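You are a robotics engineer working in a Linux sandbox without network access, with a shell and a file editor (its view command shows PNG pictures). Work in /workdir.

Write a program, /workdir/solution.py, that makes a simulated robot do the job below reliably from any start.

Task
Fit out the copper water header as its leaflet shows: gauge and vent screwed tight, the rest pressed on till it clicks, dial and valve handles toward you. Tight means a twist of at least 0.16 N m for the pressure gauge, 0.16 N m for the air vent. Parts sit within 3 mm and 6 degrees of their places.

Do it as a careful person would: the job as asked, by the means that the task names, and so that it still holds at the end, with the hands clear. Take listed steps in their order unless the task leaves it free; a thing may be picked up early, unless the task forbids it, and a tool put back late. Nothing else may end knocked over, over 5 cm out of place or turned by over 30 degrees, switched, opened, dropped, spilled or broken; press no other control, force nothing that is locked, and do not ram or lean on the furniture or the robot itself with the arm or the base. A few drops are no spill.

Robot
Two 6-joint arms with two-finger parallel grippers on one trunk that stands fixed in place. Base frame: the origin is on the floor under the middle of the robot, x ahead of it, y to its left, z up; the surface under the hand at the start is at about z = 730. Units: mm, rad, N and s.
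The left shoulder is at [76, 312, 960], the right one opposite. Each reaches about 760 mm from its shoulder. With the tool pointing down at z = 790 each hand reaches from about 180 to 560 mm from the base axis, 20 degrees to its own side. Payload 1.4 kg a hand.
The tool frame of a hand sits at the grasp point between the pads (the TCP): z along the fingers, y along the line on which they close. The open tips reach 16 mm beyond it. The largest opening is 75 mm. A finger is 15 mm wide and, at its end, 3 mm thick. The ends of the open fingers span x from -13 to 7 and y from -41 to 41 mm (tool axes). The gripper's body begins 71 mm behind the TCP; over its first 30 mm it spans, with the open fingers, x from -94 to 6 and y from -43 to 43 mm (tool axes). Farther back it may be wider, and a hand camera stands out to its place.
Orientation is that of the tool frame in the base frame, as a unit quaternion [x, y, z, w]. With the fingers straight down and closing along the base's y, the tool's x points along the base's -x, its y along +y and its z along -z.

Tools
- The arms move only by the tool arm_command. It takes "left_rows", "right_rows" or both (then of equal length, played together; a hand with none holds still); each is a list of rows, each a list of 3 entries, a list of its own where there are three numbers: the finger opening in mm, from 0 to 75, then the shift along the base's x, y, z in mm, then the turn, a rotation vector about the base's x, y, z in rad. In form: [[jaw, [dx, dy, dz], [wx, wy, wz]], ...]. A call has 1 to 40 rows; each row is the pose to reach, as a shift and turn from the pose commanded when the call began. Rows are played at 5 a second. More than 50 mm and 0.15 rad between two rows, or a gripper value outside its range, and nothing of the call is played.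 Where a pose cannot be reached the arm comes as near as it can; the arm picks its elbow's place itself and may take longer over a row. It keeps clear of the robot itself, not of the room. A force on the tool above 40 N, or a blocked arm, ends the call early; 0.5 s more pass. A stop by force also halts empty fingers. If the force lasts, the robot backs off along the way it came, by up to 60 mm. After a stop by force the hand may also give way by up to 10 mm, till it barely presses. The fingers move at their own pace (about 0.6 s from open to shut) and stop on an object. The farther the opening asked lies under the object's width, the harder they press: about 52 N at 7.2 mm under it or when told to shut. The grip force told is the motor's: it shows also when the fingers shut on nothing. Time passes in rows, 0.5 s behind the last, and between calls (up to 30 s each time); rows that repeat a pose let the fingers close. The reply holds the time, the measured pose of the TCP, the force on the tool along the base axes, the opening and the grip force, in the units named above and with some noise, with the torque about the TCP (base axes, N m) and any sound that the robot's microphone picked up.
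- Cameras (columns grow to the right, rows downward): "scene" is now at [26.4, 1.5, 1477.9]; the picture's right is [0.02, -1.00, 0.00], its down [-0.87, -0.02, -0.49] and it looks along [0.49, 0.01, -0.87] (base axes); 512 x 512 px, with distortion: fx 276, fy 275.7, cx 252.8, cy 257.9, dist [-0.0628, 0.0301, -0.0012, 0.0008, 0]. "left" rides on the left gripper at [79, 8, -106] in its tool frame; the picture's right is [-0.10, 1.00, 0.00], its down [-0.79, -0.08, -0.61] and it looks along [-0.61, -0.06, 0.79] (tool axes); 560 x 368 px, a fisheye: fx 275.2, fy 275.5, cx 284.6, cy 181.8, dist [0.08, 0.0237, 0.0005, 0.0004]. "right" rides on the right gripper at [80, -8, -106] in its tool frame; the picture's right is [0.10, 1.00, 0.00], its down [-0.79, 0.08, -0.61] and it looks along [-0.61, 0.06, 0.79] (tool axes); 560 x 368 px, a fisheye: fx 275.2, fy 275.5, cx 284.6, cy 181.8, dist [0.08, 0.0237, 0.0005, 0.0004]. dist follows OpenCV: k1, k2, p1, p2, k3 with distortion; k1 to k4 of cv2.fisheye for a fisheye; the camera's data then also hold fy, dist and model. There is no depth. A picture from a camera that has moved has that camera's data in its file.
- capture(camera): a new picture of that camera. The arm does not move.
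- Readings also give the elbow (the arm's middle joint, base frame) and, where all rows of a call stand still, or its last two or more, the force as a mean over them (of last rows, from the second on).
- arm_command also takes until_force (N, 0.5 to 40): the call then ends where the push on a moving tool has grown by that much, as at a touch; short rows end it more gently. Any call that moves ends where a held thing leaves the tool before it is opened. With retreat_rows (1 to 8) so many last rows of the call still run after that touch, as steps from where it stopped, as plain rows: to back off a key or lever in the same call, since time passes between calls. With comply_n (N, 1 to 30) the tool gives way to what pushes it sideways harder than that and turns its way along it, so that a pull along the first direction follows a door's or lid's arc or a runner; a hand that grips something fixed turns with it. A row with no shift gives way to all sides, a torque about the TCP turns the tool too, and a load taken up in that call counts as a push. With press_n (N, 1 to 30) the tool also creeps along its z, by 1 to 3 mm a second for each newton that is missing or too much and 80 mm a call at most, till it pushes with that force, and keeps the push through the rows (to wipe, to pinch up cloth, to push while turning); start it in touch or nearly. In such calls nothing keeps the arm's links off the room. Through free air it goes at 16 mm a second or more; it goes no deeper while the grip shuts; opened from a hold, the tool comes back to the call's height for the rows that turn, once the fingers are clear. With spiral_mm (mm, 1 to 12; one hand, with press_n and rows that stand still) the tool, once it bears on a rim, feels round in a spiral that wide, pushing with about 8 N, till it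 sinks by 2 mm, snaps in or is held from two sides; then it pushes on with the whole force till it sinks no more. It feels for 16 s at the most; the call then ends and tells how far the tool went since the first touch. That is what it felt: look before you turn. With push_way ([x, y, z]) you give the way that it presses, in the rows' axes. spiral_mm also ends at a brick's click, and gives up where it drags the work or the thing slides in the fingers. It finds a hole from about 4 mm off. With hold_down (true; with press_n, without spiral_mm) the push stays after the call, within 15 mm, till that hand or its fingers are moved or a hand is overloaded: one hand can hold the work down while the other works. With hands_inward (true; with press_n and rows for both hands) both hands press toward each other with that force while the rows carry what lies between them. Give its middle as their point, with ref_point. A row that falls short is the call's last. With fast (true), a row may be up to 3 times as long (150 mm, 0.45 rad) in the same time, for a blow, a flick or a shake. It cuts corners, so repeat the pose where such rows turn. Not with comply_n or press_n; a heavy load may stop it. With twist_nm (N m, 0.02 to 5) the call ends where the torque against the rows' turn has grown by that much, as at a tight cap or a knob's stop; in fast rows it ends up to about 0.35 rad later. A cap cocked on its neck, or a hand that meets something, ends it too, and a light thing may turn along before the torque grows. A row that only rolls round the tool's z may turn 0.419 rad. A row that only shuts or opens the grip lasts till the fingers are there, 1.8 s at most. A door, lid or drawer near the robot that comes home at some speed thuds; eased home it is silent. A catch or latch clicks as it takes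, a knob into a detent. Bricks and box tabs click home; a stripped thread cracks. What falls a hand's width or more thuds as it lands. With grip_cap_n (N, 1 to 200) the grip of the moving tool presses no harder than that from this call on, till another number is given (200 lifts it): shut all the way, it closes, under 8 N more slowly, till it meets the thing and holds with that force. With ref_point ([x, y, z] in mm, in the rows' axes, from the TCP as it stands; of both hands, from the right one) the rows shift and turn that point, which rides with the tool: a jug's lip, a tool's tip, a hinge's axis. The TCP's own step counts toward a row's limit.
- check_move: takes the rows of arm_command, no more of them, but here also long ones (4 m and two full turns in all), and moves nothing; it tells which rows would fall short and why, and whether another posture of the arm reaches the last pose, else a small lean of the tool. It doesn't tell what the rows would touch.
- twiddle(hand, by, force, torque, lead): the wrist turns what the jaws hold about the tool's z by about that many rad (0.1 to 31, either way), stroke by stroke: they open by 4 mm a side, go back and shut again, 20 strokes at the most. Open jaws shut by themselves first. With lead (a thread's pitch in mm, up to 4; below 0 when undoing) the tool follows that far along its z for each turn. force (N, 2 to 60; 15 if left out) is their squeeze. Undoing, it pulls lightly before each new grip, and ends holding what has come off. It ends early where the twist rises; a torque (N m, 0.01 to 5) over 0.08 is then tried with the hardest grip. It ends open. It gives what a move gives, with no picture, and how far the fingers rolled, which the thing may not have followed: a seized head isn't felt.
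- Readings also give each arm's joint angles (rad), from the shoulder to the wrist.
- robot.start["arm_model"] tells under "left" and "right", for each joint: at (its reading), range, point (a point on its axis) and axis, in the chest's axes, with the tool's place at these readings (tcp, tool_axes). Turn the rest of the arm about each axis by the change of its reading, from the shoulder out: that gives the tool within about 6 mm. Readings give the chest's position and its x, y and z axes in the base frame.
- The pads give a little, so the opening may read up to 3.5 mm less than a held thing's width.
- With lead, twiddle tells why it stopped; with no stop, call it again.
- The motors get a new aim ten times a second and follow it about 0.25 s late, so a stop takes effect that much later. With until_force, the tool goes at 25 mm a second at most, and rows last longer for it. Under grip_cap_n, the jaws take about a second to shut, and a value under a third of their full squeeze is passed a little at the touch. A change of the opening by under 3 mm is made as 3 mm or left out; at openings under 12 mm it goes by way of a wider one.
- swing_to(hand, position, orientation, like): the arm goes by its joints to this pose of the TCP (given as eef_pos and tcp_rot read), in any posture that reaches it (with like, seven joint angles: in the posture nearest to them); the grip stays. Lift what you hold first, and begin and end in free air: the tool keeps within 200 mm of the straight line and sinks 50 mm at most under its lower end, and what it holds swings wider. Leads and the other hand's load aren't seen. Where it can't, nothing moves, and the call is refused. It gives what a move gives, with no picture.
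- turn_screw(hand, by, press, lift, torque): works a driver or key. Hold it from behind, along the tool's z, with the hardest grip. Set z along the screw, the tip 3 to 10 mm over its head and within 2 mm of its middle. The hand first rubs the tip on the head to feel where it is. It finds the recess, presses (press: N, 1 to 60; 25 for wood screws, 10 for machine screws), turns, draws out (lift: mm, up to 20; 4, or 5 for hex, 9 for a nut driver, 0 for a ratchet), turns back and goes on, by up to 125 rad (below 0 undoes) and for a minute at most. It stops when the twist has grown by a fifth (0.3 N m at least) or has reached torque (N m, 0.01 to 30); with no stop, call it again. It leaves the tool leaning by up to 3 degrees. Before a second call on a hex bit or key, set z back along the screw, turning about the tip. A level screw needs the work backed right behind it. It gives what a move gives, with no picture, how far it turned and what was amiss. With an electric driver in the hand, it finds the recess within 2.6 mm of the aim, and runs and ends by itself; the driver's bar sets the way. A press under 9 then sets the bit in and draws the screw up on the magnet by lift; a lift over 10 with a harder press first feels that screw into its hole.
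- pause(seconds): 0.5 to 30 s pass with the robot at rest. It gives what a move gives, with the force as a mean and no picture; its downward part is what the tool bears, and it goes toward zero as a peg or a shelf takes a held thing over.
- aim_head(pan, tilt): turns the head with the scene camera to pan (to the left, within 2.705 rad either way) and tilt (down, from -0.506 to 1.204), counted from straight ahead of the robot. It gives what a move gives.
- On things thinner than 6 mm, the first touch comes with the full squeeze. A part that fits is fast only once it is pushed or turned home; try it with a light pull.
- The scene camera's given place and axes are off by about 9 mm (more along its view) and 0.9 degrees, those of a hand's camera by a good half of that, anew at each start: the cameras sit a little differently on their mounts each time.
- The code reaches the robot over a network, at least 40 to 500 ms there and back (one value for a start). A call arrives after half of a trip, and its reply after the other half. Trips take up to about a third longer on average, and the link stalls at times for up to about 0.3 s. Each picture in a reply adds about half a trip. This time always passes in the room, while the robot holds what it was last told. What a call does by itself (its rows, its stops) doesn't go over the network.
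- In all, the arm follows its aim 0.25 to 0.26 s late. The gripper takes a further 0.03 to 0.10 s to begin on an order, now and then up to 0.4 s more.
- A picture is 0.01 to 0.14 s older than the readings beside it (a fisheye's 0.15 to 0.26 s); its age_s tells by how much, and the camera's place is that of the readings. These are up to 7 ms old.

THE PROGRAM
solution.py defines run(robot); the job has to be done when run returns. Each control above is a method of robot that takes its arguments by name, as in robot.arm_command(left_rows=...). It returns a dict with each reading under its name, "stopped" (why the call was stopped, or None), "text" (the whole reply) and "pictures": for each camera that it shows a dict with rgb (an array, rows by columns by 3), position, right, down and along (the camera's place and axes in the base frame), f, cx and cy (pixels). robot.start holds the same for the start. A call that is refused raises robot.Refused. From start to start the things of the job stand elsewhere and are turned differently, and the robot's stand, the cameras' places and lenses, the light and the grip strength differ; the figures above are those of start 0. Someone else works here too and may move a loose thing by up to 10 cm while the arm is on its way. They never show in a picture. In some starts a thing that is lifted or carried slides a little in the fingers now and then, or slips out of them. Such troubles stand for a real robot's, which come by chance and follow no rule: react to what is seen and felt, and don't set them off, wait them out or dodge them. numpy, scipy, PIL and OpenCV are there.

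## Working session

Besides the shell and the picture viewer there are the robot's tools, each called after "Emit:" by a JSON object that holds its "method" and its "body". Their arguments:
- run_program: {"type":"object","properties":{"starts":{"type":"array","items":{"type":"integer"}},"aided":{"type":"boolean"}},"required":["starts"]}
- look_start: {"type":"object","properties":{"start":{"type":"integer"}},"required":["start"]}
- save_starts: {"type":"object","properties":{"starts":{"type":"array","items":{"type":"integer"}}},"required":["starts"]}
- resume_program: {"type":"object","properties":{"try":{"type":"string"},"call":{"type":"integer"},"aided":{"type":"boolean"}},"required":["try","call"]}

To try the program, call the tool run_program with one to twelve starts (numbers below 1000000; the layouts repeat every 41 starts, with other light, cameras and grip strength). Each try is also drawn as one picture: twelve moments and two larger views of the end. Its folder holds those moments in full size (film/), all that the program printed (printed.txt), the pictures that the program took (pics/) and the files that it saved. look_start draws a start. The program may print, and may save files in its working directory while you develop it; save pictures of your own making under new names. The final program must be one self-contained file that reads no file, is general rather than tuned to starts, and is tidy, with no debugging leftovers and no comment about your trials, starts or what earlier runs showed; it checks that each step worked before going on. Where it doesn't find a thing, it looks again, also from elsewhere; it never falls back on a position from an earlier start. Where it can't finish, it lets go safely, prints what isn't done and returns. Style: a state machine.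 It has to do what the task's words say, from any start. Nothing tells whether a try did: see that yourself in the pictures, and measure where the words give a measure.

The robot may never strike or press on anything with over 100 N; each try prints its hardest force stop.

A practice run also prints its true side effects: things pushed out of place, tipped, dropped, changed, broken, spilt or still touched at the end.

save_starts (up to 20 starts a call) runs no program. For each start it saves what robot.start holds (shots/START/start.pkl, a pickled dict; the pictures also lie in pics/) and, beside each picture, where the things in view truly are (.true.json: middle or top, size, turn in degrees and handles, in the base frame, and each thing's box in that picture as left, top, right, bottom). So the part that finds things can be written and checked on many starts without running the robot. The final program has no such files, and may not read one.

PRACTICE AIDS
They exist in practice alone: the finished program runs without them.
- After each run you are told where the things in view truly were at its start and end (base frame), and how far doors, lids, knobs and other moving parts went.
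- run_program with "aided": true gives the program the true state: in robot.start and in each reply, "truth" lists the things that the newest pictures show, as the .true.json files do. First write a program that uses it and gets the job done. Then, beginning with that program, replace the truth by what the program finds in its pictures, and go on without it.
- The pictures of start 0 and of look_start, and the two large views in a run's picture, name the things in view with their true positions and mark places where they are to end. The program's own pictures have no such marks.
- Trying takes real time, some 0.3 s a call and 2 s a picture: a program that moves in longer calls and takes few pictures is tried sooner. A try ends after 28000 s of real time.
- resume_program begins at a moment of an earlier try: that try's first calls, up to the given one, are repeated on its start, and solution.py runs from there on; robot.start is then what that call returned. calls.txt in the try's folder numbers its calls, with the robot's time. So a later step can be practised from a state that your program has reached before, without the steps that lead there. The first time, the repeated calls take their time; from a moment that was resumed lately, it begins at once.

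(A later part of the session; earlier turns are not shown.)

```bash
cd /workdir && ls && wc -l solution.py && md5sum solution.py && head -40 solution.py && ls tries 2>/dev/null | tail -5; ls -d */ | head -50
```

```text
__pycache__
amx.py
b1.pkl
b2.pkl
build.py
data
dev.py
e1.py
ed.py
exp.py
exp2.py
feas.py
fing.pkl
lab.py
lab2.py
lab2a.txt
lab2b.txt
lab2c.txt
lab2d.txt
lab2e.txt
lab2f.txt
lab2g.txt
leaf.pkl
lib.py
lv.py
m1.pkl
m2.pkl
m3.pkl
m4.pkl
mklab.py
mont.py
net1.pkl
net1m.pkl
net2.pkl
net3.pkl
net3a.pkl
net4.pkl
old
pics
pm.py
py
q.pkl
rec.py
runs
shots
sim0.txt
solution.py
src
start0
t
tr4.txt
tr_m1.txt
tr_m2.txt
tr_m3.txt
train.py
train1.txt
train2.py
train3.txt
train4.txt
up.py
v
yaw.pkl
3934 solution.py
1b3563a8335a825bb489e879b26056db  solution.py
"""Fits out the copper water header as its leaflet shows.

The head's camera finds the header.  From then on every picture of a hand's camera is matched against shapes of the
header and the parts; that tells where the parts lie, how they sit in the fingers and where the soft arms truly are.
Gauge and vent are screwed in first, then the caps, the valves and the pipes are pressed on till they click.
The state machine is the class Job, near the end of this file.
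"""
import base64
import zlib
from collections import namedtuple
from enum import Enum
from functools import lru_cache

import cv2
import numpy as np
from scipy.linalg import block_diag
from scipy.spatial import ConvexHull
from scipy.spatial.transform import Rotation

# --------------------------------------------------------------------------
# Poses are 4 x 4 matrices; lengths are in mm and angles in rad.
# --------------------------------------------------------------------------

EX, EY, EZ = np.eye(3)
DEG = np.pi / 180


def unit(v):
    return v / (np.linalg.norm(v, axis=-1, keepdims=True) + 1e-12)


def wrap(angle):
    return (angle + np.pi) % (2 * np.pi) - np.pi


def angle_between(a, b):
    return np.arccos(np.clip((unit(a) * unit(b)).sum(-1), -1, 1))


def turn(rotvec):
__pycache__/
data/
old/
pics/
runs/
shots/
src/
start0/
t/
v/
```

Emit:
{"method": "run_program", "body": {"starts": [422,423,424,425,426,427,428,429,430,431,432,433]}}

```text
start 422: the program ran to its end; ended at 1618 s after 830 calls; force stops 0; side effects: none; picture: runs/070_start422/film.png
truly, at the start (base frame, mm): red valve middle [517.0, 213.0, 743.0], turned 26.0 degrees; red pipe middle [465.0, 265.0, 781.0], turned 90.0 degrees; blue valve middle [575.0, -86.0, 741.0], turned 20.0 degrees; blue pipe middle [365.0, 265.0, 781.0], turned 90.0 degrees; white valve middle [286.0, -354.0, 741.0], turned 128.0 degrees; white pipe middle [415.0, 265.0, 781.0], turned 90.0 degrees; orange valve middle [553.0, 82.0, 741.0], turned 150.0 degrees; orange pipe middle [515.0, 265.0, 781.0], turned 90.0 degrees; stop cap middle [313.0, 164.0, 745.0], turned -84.0 degrees; stop cap middle [383.0, 111.0, 745.0], turned -117.0 degrees; pressure gauge middle [280.0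, -250.0, 741.0], turned -162.0 degrees; air vent middle [361.0, -230.0, 746.0], turned -110.0 degrees; thumb nut middle [355.0, 385.0, 737.0], turned 90.0 degrees; thumb nut middle [425.0, 385.0, 737.0], turned 90.0 degrees; red crank middle [535.0, 378.0, 745.0], turned -90.0 degrees; clear cover middle [320.0, 558.0, 746.0], turned -90.0 degrees
truly, at the end (base frame, mm): red valve middle [455.0, 105.0, 822.0], turned -90.0 degrees; red pipe middle [459.0, 106.0, 877.0], turned -11.0 degrees; blue valve middle [455.0, 55.0, 822.0], turned -90.0 degrees; blue pipe middle [459.0, 56.0, 877.0], turned 67.0 degrees; white valve middle [455.0, -45.0, 822.0], turned -90.0 degrees; white pipe middle [460.0, -45.0, 877.0], turned 34.0 degrees; orange valve middle [455.0, -95.0, 822.0], turned -89.0 degrees; orange pipe middle [459.0, -94.0, 877.0], turned 123.0 degrees; stop cap middle [460.0, 5.0, 805.0], turned -165.0 degrees; stop cap middle [460.0, -145.0, 805.0], turned -146.0 degrees; pressure gauge middle [460.0, 170.0, 823.0], turned -90.0 degrees; air vent middle [460.0, -210.0, 821.0], turned -92.0 degrees; clear cover middle [320.0, 558.0, 746.0], turned -90.0 degrees; thumb nut middle [355.0, 385.0, 737.0], turned 90.0 degrees
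CARRY: the white valve slipped out of the fingers.
The header is fitted out.

start 423: the program ran to its end; ended at 1789 s after 902 calls; force stops 0; side effects: none; picture: runs/070_start423/film.png
truly, at the start (base frame, mm): red valve middle [343.0, -20.0, 741.0], turned 162.0 degrees; red pipe middle [415.0, 215.0, 781.0], turned 90.0 degrees; blue valve middle [483.0, 65.0, 741.0], turned 124.0 degrees; blue pipe middle [315.0, 215.0, 781.0], turned 90.0 degrees; white valve middle [286.0, -208.0, 741.0], turned 114.0 degrees; white pipe middle [365.0, 215.0, 781.0], turned 90.0 degrees; orange valve middle [465.0, -5.0, 742.0], turned -175.0 degrees; orange pipe middle [465.0, 215.0, 781.0], turned 90.0 degrees; stop cap middle [485.0, -113.0, 745.0], turned -152.0 degrees; stop cap middle [485.0, -307.0, 745.0], turned -71.0 degrees; pressure gauge middle [255.0, -37.0, 741.0], turned 158.0 degrees; air vent middle [260.0, -397.0, 746.0], turned -108.0 degrees; thumb nut middle [305.0, 335.0, 737.0], turned 90.0 degrees; thumb nut middle [375.0, 335.0, 737.0], turned 90.0 degrees; red crank middle [485.0, 327.0, 745.0], turned -90.0 degrees; leaflet middle [675.0, 32.0, 863.0], turned -79.0 degrees
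truly, at the end (base frame, mm): red valve middle [405.0, 55.0, 822.0], turned -90.0 degrees; red pipe middle [410.0, 56.0, 877.0], turned 67.0 degrees; blue valve middle [405.0, 5.0, 822.0], turned -90.0 degrees; blue pipe middle [409.0, 6.0, 877.0], turned 56.0 degrees; white valve middle [405.0, -95.0, 822.0], turned -90.0 degrees; white pipe middle [410.0, -94.0, 877.0], turned 34.0 degrees; orange valve middle [405.0, -145.0, 822.0], turned -90.0 degrees; orange pipe middle [409.0, -145.0, 877.0], turned 124.0 degrees; stop cap middle [410.0, -195.0, 805.0], turned 165.0 degrees; stop cap middle [410.0, -45.0, 805.0], turned -116.0 degrees; pressure gauge middle [410.0, 120.0, 823.0], turned -89.0 degrees; air vent middle [410.0, -260.0, 821.0], turned 89.0 degrees; clear cover middle [270.0, 507.0, 746.0], turned -90.0 degrees
PICK: the orange valve slipped out of the fingers.
PICK: the orange valve slipped out of the fingers.
CARRY: the white valve slipped out of the fingers.
The header is fitted out.

start 424: the program ran to its end; ended at 1861 s after 870 calls; force stops 0; side effects: none; picture: runs/070_start424/film.png
truly, at the start (base frame, mm): red valve middle [338.0, 60.0, 741.0], turned -159.0 degrees; red pipe middle [415.0, 265.0, 781.0], turned 90.0 degrees; blue valve middle [251.0, 95.0, 741.0], turned -132.0 degrees; blue pipe middle [315.0, 265.0, 781.0], turned 90.0 degrees; white valve middle [555.0, -161.0, 741.0], turned 38.0 degrees; white pipe middle [365.0, 265.0, 781.0], turned 90.0 degrees; orange valve middle [437.0, 338.0, 741.0], turned 7.0 degrees; orange pipe middle [465.0, 265.0, 781.0], turned 90.0 degrees; stop cap middle [551.0, 140.0, 745.0], turned 32.0 degrees; stop cap middle [240.0, -118.0, 745.0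], turned 120.0 degrees; pressure gauge middle [226.0, -77.0, 749.0], turned -20.0 degrees; air vent middle [294.0, -204.0, 746.0], turned 119.0 degrees; thumb nut middle [305.0, 385.0, 737.0], turned 90.0 degrees; thumb nut middle [375.0, 385.0, 737.0], turned 90.0 degrees; red crank middle [485.0, 378.0, 745.0], turned -90.0 degrees; clear cover middle [270.0, 558.0, 746.0], turned -90.0 degrees
truly, at the end (base frame, mm): red valve middle [405.0, 105.0, 822.0], turned -90.0 degrees; red pipe middle [410.0, 105.0, 877.0], turned 34.0 degrees; blue valve middle [405.0, 55.0, 822.0], turned -90.0 degrees; blue pipe middle [409.0, 55.0, 877.0], turned -11.0 degrees; white valve middle [405.0, -45.0, 822.0], turned -90.0 degrees; white pipe middle [410.0, -45.0, 877.0], turned 23.0 degrees; orange valve middle [405.0, -95.0, 822.0], turned -90.0 degrees; orange pipe middle [409.0, -94.0, 877.0], turned 34.0 degrees; stop cap middle [410.0, -145.0, 805.0], turned 59.0 degrees; stop cap middle [410.0, 5.0, 805.0], turned 127.0 degrees; pressure gauge middle [410.0, 170.0, 823.0], turned 89.0 degrees; air vent middle [410.0, -210.0, 821.0], turned 134.0 degrees; clear cover middle [270.0, 558.0, 746.0], turned -90.0 degrees; thumb nut middle [305.0, 385.0, 737.0], turned 90.0 degrees; turntable base middle [385.0, 558.0, 758.0], turned -90.0 degrees
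PICK: the inner stop cap slipped out of the fingers.
The header is fitted out.

start 425: the program ran to its end; ended at 2292 s after 1104 calls; force stops 2, the hardest at 40 N; side effects: none; picture: runs/070_start425/film.png
truly, at the start (base frame, mm): red valve middle [360.0, -373.0, 741.0], turned -20.0 degrees; red pipe middle [515.0, 215.0, 781.0], turned 90.0 degrees; blue valve middle [569.0, 1.0, 741.0], turned 160.0 degrees; blue pipe middle [415.0, 215.0, 781.0], turned 90.0 degrees; white valve middle [604.0, -312.0, 741.0], turned 180.0 degrees; white pipe middle [465.0, 215.0, 781.0], turned 90.0 degrees; orange valve middle [361.0, -271.0, 741.0], turned -80.0 degrees; orange pipe middle [565.0, 215.0, 781.0], turned 90.0 degrees; stop cap middle [600.0, 133.0, 745.0], turned -123.0 degrees; stop cap middle [370.0, 120.0, 745.0], turned 132.0 degrees; pressure gauge middle [460.0, -72.0, 748.0], turned 159.0 degrees; air vent middle [317.0, -146.0, 746.0], turned -173.0 degrees; thumb nut middle [405.0, 335.0, 737.0], turned 90.0 degrees; thumb nut middle [475.0, 335.0, 737.0], turned 90.0 degrees
truly, at the end (base frame, mm): red valve middle [505.0, 56.0, 822.0], turned -90.0 degrees; red pipe middle [509.0, 57.0, 877.0], turned 23.0 degrees; blue valve middle [505.0, 5.0, 822.0], turned -89.0 degrees; blue pipe middle [510.0, 6.0, 877.0], turned 113.0 degrees; white valve middle [505.0, -95.0, 822.0], turned -90.0 degrees; white pipe middle [509.0, -94.0, 877.0], turned 46.0 degrees; orange valve middle [505.0, -145.0, 822.0], turned -89.0 degrees; orange pipe middle [510.0, -145.0, 877.0], turned 123.0 degrees; stop cap middle [510.0, -195.0, 805.0], turned -85.0 degrees; stop cap middle [510.0, -45.0, 805.0], turned 143.0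 degrees; pressure gauge middle [510.0, 120.0, 823.0], turned -91.0 degrees; air vent middle [510.0, -260.0, 821.0], turned -169.0 degrees; clear cover middle [370.0, 508.0, 746.0], turned -90.0 degrees
PICK: the fingers have no room round the blue valve.
PICK: the left hand was stopped.
PICK: the red valve isn't where it was.
The header is fitted out.

start 426: the program ran to its end; ended at 1495 s after 782 calls; force stops 0; side effects: none; picture: runs/070_start426/film.png
truly, at the start (base frame, mm): red valve middle [556.0, -13.0, 741.0], turned -153.0 degrees; red pipe middle [415.0, 315.0, 781.0], turned 90.0 degrees; blue valve middle [550.0, 95.0, 741.0], turned -80.0 degrees; blue pipe middle [315.0, 315.0, 781.0], turned 90.0 degrees; white valve middle [228.0, 279.0, 741.0], turned 4.0 degrees; white pipe middle [365.0, 315.0, 781.0], turned 90.0 degrees; orange valve middle [336.0, 67.0, 741.0], turned -12.0 degrees; orange pipe middle [465.0, 315.0, 781.0], turned 90.0 degrees; stop cap middle [475.0, -20.0, 745.0], turned 153.0 degrees; stop cap middle [574.0, -190.0, 745.0], turned 166.0 degrees; pressure gauge middle [238.0, -176.0, 741.0], turned 2.0 degrees; air vent middle [266.0, -73.0, 746.0], turned -2.0 degrees; thumb nut middle [305.0, 435.0, 737.0], turned 90.0 degrees; thumb nut middle [375.0, 435.0, 737.0], turned 90.0 degrees; red crank middle [485.0, 427.0, 745.0], turned -90.0 degrees; green gear middle [520.0, 545.0, 760.0], turned -50.0 degrees
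truly, at the end (base frame, mm): red valve middle [405.0, 155.0, 822.0], turned -90.0 degrees; red pipe middle [409.0, 156.0, 877.0], turned 12.0 degrees; blue valve middle [405.0, 105.0, 822.0], turned -90.0 degrees; blue pipe middle [410.0, 105.0, 877.0], turned 56.0 degrees; white valve middle [405.0, 5.0, 822.0], turned -91.0 degrees; white pipe middle [409.0, 5.0, 877.0], turned 12.0 degrees; orange valve middle [405.0, -45.0, 822.0], turned -90.0 degrees; orange pipe middle [409.0, -44.0, 877.0], turned 33.0 degrees; stop cap middle [410.0, -95.0, 805.0], turned -156.0 degrees; stop cap middle [410.0, 55.0, 805.0], turned -168.0 degrees; pressure gauge middle [410.0, 220.0, 823.0], turned -90.0 degrees; air vent middle [410.0, -160.0, 821.0], turned -159.0 degrees; clear cover middle [270.0, 607.0, 746.0], turned -90.0 degrees; thumb nut middle [305.0, 435.0, 737.0], turned 90.0 degrees; turntable base middle [385.0, 607.0, 758.0], turned -90.0 degrees
CARRY: the blue valve slipped out of the fingers.
The header is fitted out.

start 427: the program ran to its end; ended at 1461 s after 810 calls; force stops 1, the hardest at 40 N; side effects: none; picture: runs/070_start427/film.png
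truly, at the start (base frame, mm): red valve middle [622.0, -87.0, 741.0], turned -29.0 degrees; red pipe middle [515.0, 215.0, 781.0], turned 90.0 degrees; blue valve middle [350.0, -14.0, 741.0], turned -36.0 degrees; blue pipe middle [415.0, 215.0, 781.0], turned 90.0 degrees; white valve middle [361.0, -232.0, 741.0], turned 178.0 degrees; white pipe middle [465.0, 215.0, 781.0], turned 90.0 degrees; orange valve middle [382.0, -133.0, 741.0], turned 97.0 degrees; orange pipe middle [565.0, 215.0, 781.0], turned 90.0 degrees; stop cap middle [333.0, 112.0, 745.0], turned -118.0 degrees; pressure gauge middle [626.0, -299.0, 741.0], turned -109.0 degrees; air vent middle [604.0, -16.0, 746.0], turned 76.0 degrees; thumb nut middle [405.0, 335.0, 737.0], turned 90.0 degrees; thumb nut middle [475.0, 335.0, 737.0], turned 90.0 degrees
truly, at the end (base frame, mm): red valve middle [505.0, 55.0, 822.0], turned -89.0 degrees; red pipe middle [509.0, 55.0, 877.0], turned 34.0 degrees; blue valve middle [505.0, 5.0, 822.0], turned -90.0 degrees; blue pipe middle [510.0, 5.0, 877.0], turned 112.0 degrees; white valve middle [505.0, -95.0, 822.0], turned -89.0 degrees; white pipe middle [509.0, -95.0, 877.0], turned 46.0 degrees; orange valve middle [505.0, -145.0, 822.0], turned -90.0 degrees; orange pipe middle [510.0, -145.0, 877.0], turned 113.0 degrees; stop cap middle [510.0, -45.0, 805.0], turned -170.0 degrees; stop cap middle [510.0, -195.0, 805.0], turned -24.0 degrees; pressure gauge middle [510.0, 120.0, 823.0], turned -89.0 degrees; air vent middle [510.0, -260.0, 821.0], turned 101.0 degrees; clear cover middle [370.0, 507.0, 746.0], turned -90.0 degrees
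The header is fitted out.

start 428: the program ran to its end; ended at 1898 s after 905 calls; force stops 0; side effects: none; picture: runs/070_start428/film.png
truly, at the start (base frame, mm): red valve middle [365.0, -320.0, 741.0], turned -175.0 degrees; red pipe middle [515.0, 165.0, 781.0], turned 90.0 degrees; blue valve middle [591.0, 121.0, 743.0], turned 58.0 degrees; blue pipe middle [415.0, 165.0, 781.0], turned 90.0 degrees; white valve middle [354.0, 17.0, 741.0], turned 80.0 degrees; white pipe middle [465.0, 165.0, 781.0], turned 90.0 degrees; orange valve middle [435.0, 47.0, 741.0], turned -136.0 degrees; orange pipe middle [565.0, 165.0, 781.0], turned 90.0 degrees; stop cap middle [439.0, -100.0, 745.0], turned -121.0 degrees; stop cap middle [383.0, -78.0, 745.0], turned -39.0 degrees; pressure gauge middle [585.0, -171.0, 741.0], turned 78.0 degrees; air vent middle [625.0, -431.0, 746.0], turned 1.0 degrees; clear cover middle [370.0, 458.0, 746.0], turned -90.0 degrees; thumb nut middle [405.0, 285.0, 737.0], turned 90.0 degrees; turntable base middle [485.0, 458.0, 758.0], turned -90.0 degrees; thumb nut middle [475.0, 285.0, 737.0], turned 90.0 degrees
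truly, at the end (base frame, mm): red valve middle [505.0, 5.0, 822.0], turned -90.0 degrees; red pipe middle [510.0, 5.0, 877.0], turned 67.0 degrees; blue valve middle [505.0, -45.0, 822.0], turned -90.0 degrees; blue pipe middle [510.0, -45.0, 877.0], turned 35.0 degrees; white valve middle [505.0, -145.0, 822.0], turned -90.0 degrees; white pipe middle [511.0, -145.0, 877.0], turned 23.0 degrees; orange valve middle [505.0, -195.0, 822.0], turned -89.0 degrees; orange pipe middle [510.0, -195.0, 877.0], turned -33.0 degrees; stop cap middle [510.0, -245.0, 805.0], turned 160.0 degrees; stop cap middle [510.0, -95.0, 805.0], turned -95.0 degrees; pressure gauge middle [510.0, 70.0, 823.0], turned -90.0 degrees; air vent middle [510.0, -310.0, 821.0], turned 145.0 degrees; clear cover middle [370.0, 458.0, 746.0], turned -90.0 degrees
PICK: the outer stop cap isn't where it was.
CARRY: the orange valve slipped out of the fingers.
CARRY: the red valve slipped out of the fingers.
CARRY: the blue valve sits otherwise in the fingers.
The header is fitted out.

start 429: the program ran to its end; ended at 1601 s after 923 calls; force stops 0; side effects: none; picture: runs/070_start429/film.png
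truly, at the start (base frame, mm): red valve middle [345.0, 136.0, 741.0], turned 71.0 degrees; red pipe middle [515.0, 215.0, 781.0], turned 90.0 degrees; blue valve middle [423.0, 3.0, 741.0], turned 40.0 degrees; blue pipe middle [415.0, 215.0, 781.0], turned 90.0 degrees; white valve middle [377.0, -186.0, 741.0], turned 54.0 degrees; white pipe middle [465.0, 215.0, 781.0], turned 90.0 degrees; orange valve middle [363.0, -96.0, 741.0], turned -12.0 degrees; orange pipe middle [565.0, 215.0, 781.0], turned 90.0 degrees; stop cap middle [453.0, -103.0, 745.0], turned 86.0 degrees; stop cap middle [373.0, -269.0, 745.0], turned -133.0 degrees; pressure gauge middle [625.0, -281.0, 741.0], turned 132.0 degrees; air vent middle [593.0, -184.0, 746.0], turned -80.0 degrees; thumb nut middle [405.0, 335.0, 737.0], turned 90.0 degrees
truly, at the end (base frame, mm): red valve middle [505.0, 55.0, 822.0], turned -90.0 degrees; red pipe middle [510.0, 55.0, 877.0], turned 34.0 degrees; blue valve middle [505.0, 5.0, 822.0], turned -90.0 degrees; blue pipe middle [509.0, 5.0, 877.0], turned 79.0 degrees; white valve middle [505.0, -95.0, 822.0], turned -91.0 degrees; white pipe middle [509.0, -94.0, 877.0], turned 45.0 degrees; orange valve middle [505.0, -145.0, 822.0], turned -90.0 degrees; orange pipe middle [509.0, -145.0, 877.0], turned -22.0 degrees; stop cap middle [510.0, -195.0, 805.0], turned 82.0 degrees; stop cap middle [510.0, -45.0, 805.0], turned -106.0 degrees; pressure gauge middle [510.0, 120.0, 823.0], turned -90.0 degrees; air vent middle [510.0, -260.0, 821.0], turned 22.0 degrees
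CARRY: the air vent slipped out of the fingers.
The header is fitted out.

start 430: the program ran to its end; ended at 1756 s after 862 calls; force stops 0; side effects: none; picture: runs/070_start430/film.png
truly, at the start (base frame, mm): red valve middle [343.0, -125.0, 741.0], turned 8.0 degrees; red pipe middle [465.0, 265.0, 781.0], turned 90.0 degrees; blue valve middle [306.0, 192.0, 741.0], turned 59.0 degrees; blue pipe middle [365.0, 265.0, 781.0], turned 90.0 degrees; white valve middle [305.0, 1.0, 741.0], turned -60.0 degrees; white pipe middle [415.0, 265.0, 781.0], turned 90.0 degrees; orange valve middle [573.0, 143.0, 741.0], turned 137.0 degrees; orange pipe middle [515.0, 265.0, 781.0], turned 90.0 degrees; stop cap middle [370.0, 14.0, 745.0], turned 170.0 degrees; stop cap middle [553.0, -53.0, 745.0], turned -54.0 degrees; pressure gauge middle [512.0, -238.0, 746.0], turned -37.0 degrees; air vent middle [581.0, -227.0, 746.0], turned 22.0 degrees; thumb nut middle [355.0, 385.0, 737.0], turned 90.0 degrees; thumb nut middle [425.0, 385.0, 737.0], turned 90.0 degrees; red crank middle [535.0, 377.0, 745.0], turned -90.0 degrees
truly, at the end (base frame, mm): red valve middle [455.0, 105.0, 822.0], turned -89.0 degrees; red pipe middle [459.0, 106.0, 877.0], turned 12.0 degrees; blue valve middle [455.0, 55.0, 822.0], turned -90.0 degrees; blue pipe middle [459.0, 55.0, 877.0], turned 90.0 degrees; white valve middle [455.0, -45.0, 822.0], turned -89.0 degrees; white pipe middle [459.0, -44.0, 877.0], turned 33.0 degrees; orange valve middle [455.0, -95.0, 822.0], turned -91.0 degrees; orange pipe middle [459.0, -94.0, 877.0], turned 124.0 degrees; stop cap middle [460.0, -145.0, 805.0], turned -140.0 degrees; stop cap middle [460.0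, 5.0, 805.0], turned -97.0 degrees; pressure gauge middle [460.0, 170.0, 823.0], turned -90.0 degrees; air vent middle [460.0, -210.0, 821.0], turned 86.0 degrees; clear cover middle [320.0, 557.0, 746.0], turned -90.0 degrees
The header is fitted out.

start 431: the program ran to its end; ended at 1646 s after 846 calls; force stops 0; side effects: none; picture: runs/070_start431/film.png
truly, at the start (base frame, mm): red valve middle [426.0, -475.0, 741.0], turned -114.0 degrees; red pipe middle [481.0, -247.0, 781.0], turned 45.0 degrees; blue valve middle [302.0, -325.0, 741.0], turned 151.0 degrees; blue pipe middle [410.0, -177.0, 781.0], turned 45.0 degrees; white valve middle [468.0, -365.0, 741.0], turned 121.0 degrees; white pipe middle [445.0, -212.0, 781.0], turned 45.0 degrees; orange valve middle [331.0, -179.0, 741.0], turned 58.0 degrees; orange pipe middle [516.0, -283.0, 781.0], turned 45.0 degrees; stop cap middle [368.0, -515.0, 745.0], turned -82.0 degrees; stop cap middle [232.0, -371.0, 745.0], turned -120.0 degrees; pressure gauge middle [244.0, -518.0, 779.0], turned -167.0 degrees; air vent middle [299.0, -545.0, 746.0], turned -87.0 degrees; thumb nut middle [488.0, -85.0, 737.0], turned 45.0 degrees; leaflet middle [507.0, -625.0, 863.0], turned -134.0 degrees; thumb nut middle [537.0, -134.0, 737.0], turned 45.0 degrees; clear cover middle [585.0, 62.0, 746.0], turned -135.0 degrees
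truly, at the end (base frame, mm): red valve middle [360.0, -354.0, 822.0], turned -135.0 degrees; red pipe middle [364.0, -357.0, 877.0], turned 124.0 degrees; blue valve middle [325.0, -389.0, 822.0], turned -135.0 degrees; blue pipe middle [329.0, -392.0, 877.0], turned 33.0 degrees; white valve middle [254.0, -459.0, 822.0], turned -135.0 degrees; white pipe middle [257.0, -462.0, 877.0], turned 23.0 degrees; orange valve middle [219.0, -495.0, 822.0], turned -135.0 degrees; orange pipe middle [223.0, -499.0, 877.0], turned 34.0 degrees; stop cap middle [187.0, -534.0, 805.0], turned 22.0 degrees; stop cap middle [293.0, -428.0, 805.0], turned 71.0 degrees; pressure gauge middle [410.0, -311.0, 823.0], turned -136.0 degrees; air vent middle [141.0, -580.0, 821.0], turned -78.0 degrees
SET_ON: the pressure gauge sits otherwise in the fingers.
PICK: the air vent isn't where it was.
The header is fitted out.

start 432: the program ran to its end; ended at 1575 s after 779 calls; force stops 0; side effects: none; picture: runs/070_start432/film.png
truly, at the start (base frame, mm): red valve middle [374.0, 158.0, 741.0], turned -139.0 degrees; red pipe middle [515.0, 265.0, 781.0], turned 90.0 degrees; blue valve middle [416.0, -20.0, 741.0], turned -15.0 degrees; blue pipe middle [415.0, 265.0, 781.0], turned 90.0 degrees; white valve middle [616.0, -169.0, 741.0], turned 122.0 degrees; white pipe middle [465.0, 265.0, 781.0], turned 90.0 degrees; orange valve middle [418.0, -228.0, 741.0], turned -61.0 degrees; orange pipe middle [565.0, 265.0, 781.0], turned 90.0 degrees; stop cap middle [441.0, 121.0, 745.0], turned -85.0 degrees; stop cap middle [383.0, 60.0, 745.0], turned 76.0 degrees; pressure gauge middle [372.0, -66.0, 741.0], turned -133.0 degrees; air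 vent middle [336.0, -226.0, 746.0], turned 131.0 degrees; thumb nut middle [405.0, 385.0, 737.0], turned 90.0 degrees; thumb nut middle [475.0, 385.0, 737.0], turned 90.0 degrees
truly, at the end (base frame, mm): red valve middle [505.0, 105.0, 822.0], turned -89.0 degrees; red pipe middle [509.0, 105.0, 877.0], turned 23.0 degrees; blue valve middle [505.0, 55.0, 822.0], turned -90.0 degrees; blue pipe middle [509.0, 55.0, 877.0], turned 68.0 degrees; white valve middle [505.0, -45.0, 822.0], turned -90.0 degrees; white pipe middle [510.0, -45.0, 877.0], turned 45.0 degrees; orange valve middle [505.0, -95.0, 822.0], turned -89.0 degrees; orange pipe middle [510.0, -95.0, 877.0], turned 112.0 degrees; stop cap middle [510.0, 5.0, 805.0], turned -135.0 degrees; stop cap middle [510.0, -145.0, 805.0], turned 55.0 degrees; pressure gauge middle [510.0, 170.0, 823.0], turned -90.0 degrees; air vent middle [510.0, -210.0, 821.0], turned 169.0 degrees; clear cover middle [370.0, 557.0, 746.0], turned -90.0 degrees
The header is fitted out.

start 433: the program ran to its end; ended at 1473 s after 830 calls; force stops 0; side effects: none; picture: runs/070_start433/film.png
truly, at the start (base frame, mm): red valve middle [476.0, 81.0, 741.0], turned 75.0 degrees; red pipe middle [365.0, 265.0, 781.0], turned 90.0 degrees; blue valve middle [505.0, 280.0, 741.0], turned 140.0 degrees; blue pipe middle [265.0, 265.0, 781.0], turned 90.0 degrees; white valve middle [404.0, -209.0, 762.0], turned -105.0 degrees; white pipe middle [315.0, 265.0, 781.0], turned 90.0 degrees; orange valve middle [475.0, -7.0, 741.0], turned -93.0 degrees; orange pipe middle [415.0, 265.0, 781.0], turned 90.0 degrees; stop cap middle [182.0, 98.0, 745.0], turned -27.0 degrees; stop cap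 middle [235.0, 24.0, 745.0], turned -165.0 degrees; pressure gauge middle [228.0, -244.0, 741.0], turned -131.0 degrees; air vent middle [455.0, -109.0, 746.0], turned -46.0 degrees; thumb nut middle [325.0, 385.0, 737.0], turned 90.0 degrees; thumb nut middle [255.0, 385.0, 737.0], turned 90.0 degrees; red crank middle [435.0, 377.0, 745.0], turned -90.0 degrees; green gear middle [470.0, 495.0, 760.0], turned -50.0 degrees
truly, at the end (base frame, mm): red valve middle [355.0, 105.0, 822.0], turned -89.0 degrees; red pipe middle [359.0, 105.0, 877.0], turned 11.0 degrees; blue valve middle [355.0, 55.0, 822.0], turned -90.0 degrees; blue pipe middle [359.0, 55.0, 877.0], turned -23.0 degrees; white valve middle [355.0, -45.0, 822.0], turned -90.0 degrees; white pipe middle [360.0, -45.0, 877.0], turned 101.0 degrees; orange valve middle [355.0, -95.0, 822.0], turned -90.0 degrees; orange pipe middle [359.0, -94.0, 877.0], turned 34.0 degrees; stop cap middle [360.0, 5.0, 805.0], turned -68.0 degrees; stop cap middle [360.0, -145.0, 805.0], turned -129.0 degrees; pressure gauge middle [360.0, 170.0, 823.0], turned -90.0 degrees; air vent middle [360.0, -210.0, 821.0], turned -57.0 degrees; clear cover middle [220.0, 557.0, 746.0], turned -90.0 degrees; thumb nut middle [255.0, 385.0, 737.0], turned 90.0 degrees; turntable base middle [335.0, 557.0, 758.0], turned -90.0 degrees; thumb nut middle [325.0, 385.0, 737.0], turned 90.0 degrees
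PICK: the blue valve isn't where it was.
The header is fitted out.
```

View /workdir/runs/070_start424/film.png

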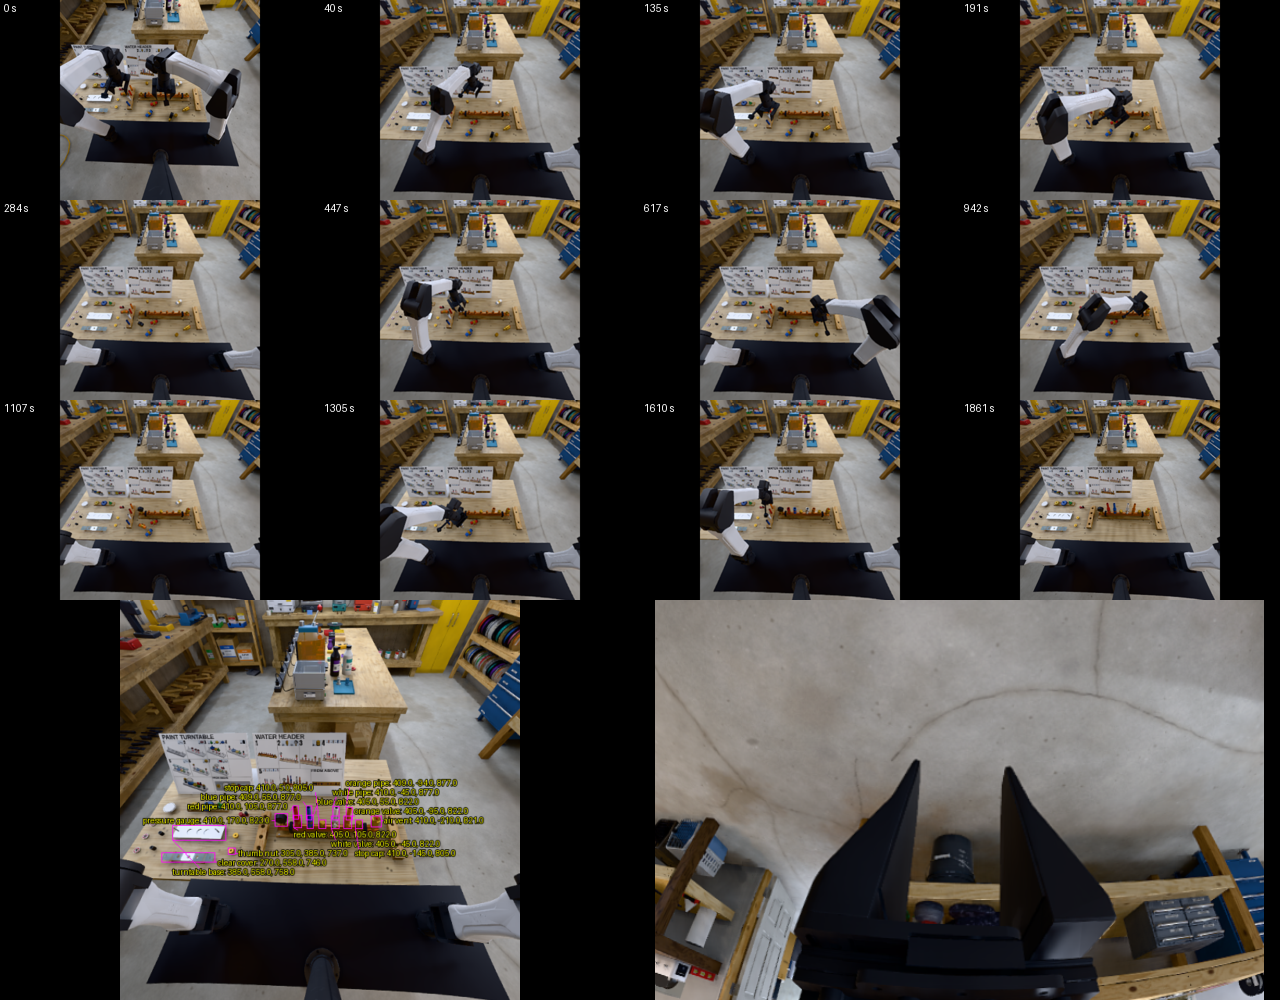

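```bash
cd /workdir; ls src; wc -l src/*; ls runs/070_start424 runs/070_start424/film; ls runs/070_start424/pics | wc -l; cat runs/070_start424/printed.txt
```

```text
a_geom.py
b_shapes.py
c_things.py
d_camera.py
e_classifier.py
f_fitting.py
g_kinematics.py
h_grasps.py
i_hands.py
j_workplace.py
k_job.py
z_weights.py
   127 src/a_geom.py
   200 src/b_shapes.py
    66 src/c_things.py
    47 src/d_camera.py
    56 src/e_classifier.py
   214 src/f_fitting.py
   278 src/g_kinematics.py
   291 src/h_grasps.py
   224 src/i_hands.py
   489 src/j_workplace.py
   606 src/k_job.py
  1314 src/z_weights.py
  3912 total
runs/070_start424:
calls.txt
film
film.png
pics
printed.txt
solution.py

runs/070_start424/film:
00_0s.png
01_40s.png
02_135s.png
03_191s.png
04_284s.png
05_447s.png
06_617s.png
07_942s.png
08_1107s.png
09_1305s.png
10_1610s.png
11_1861s.png
406
PICK: the inner stop cap slipped out of the fingers.
The header is fitted out.
```

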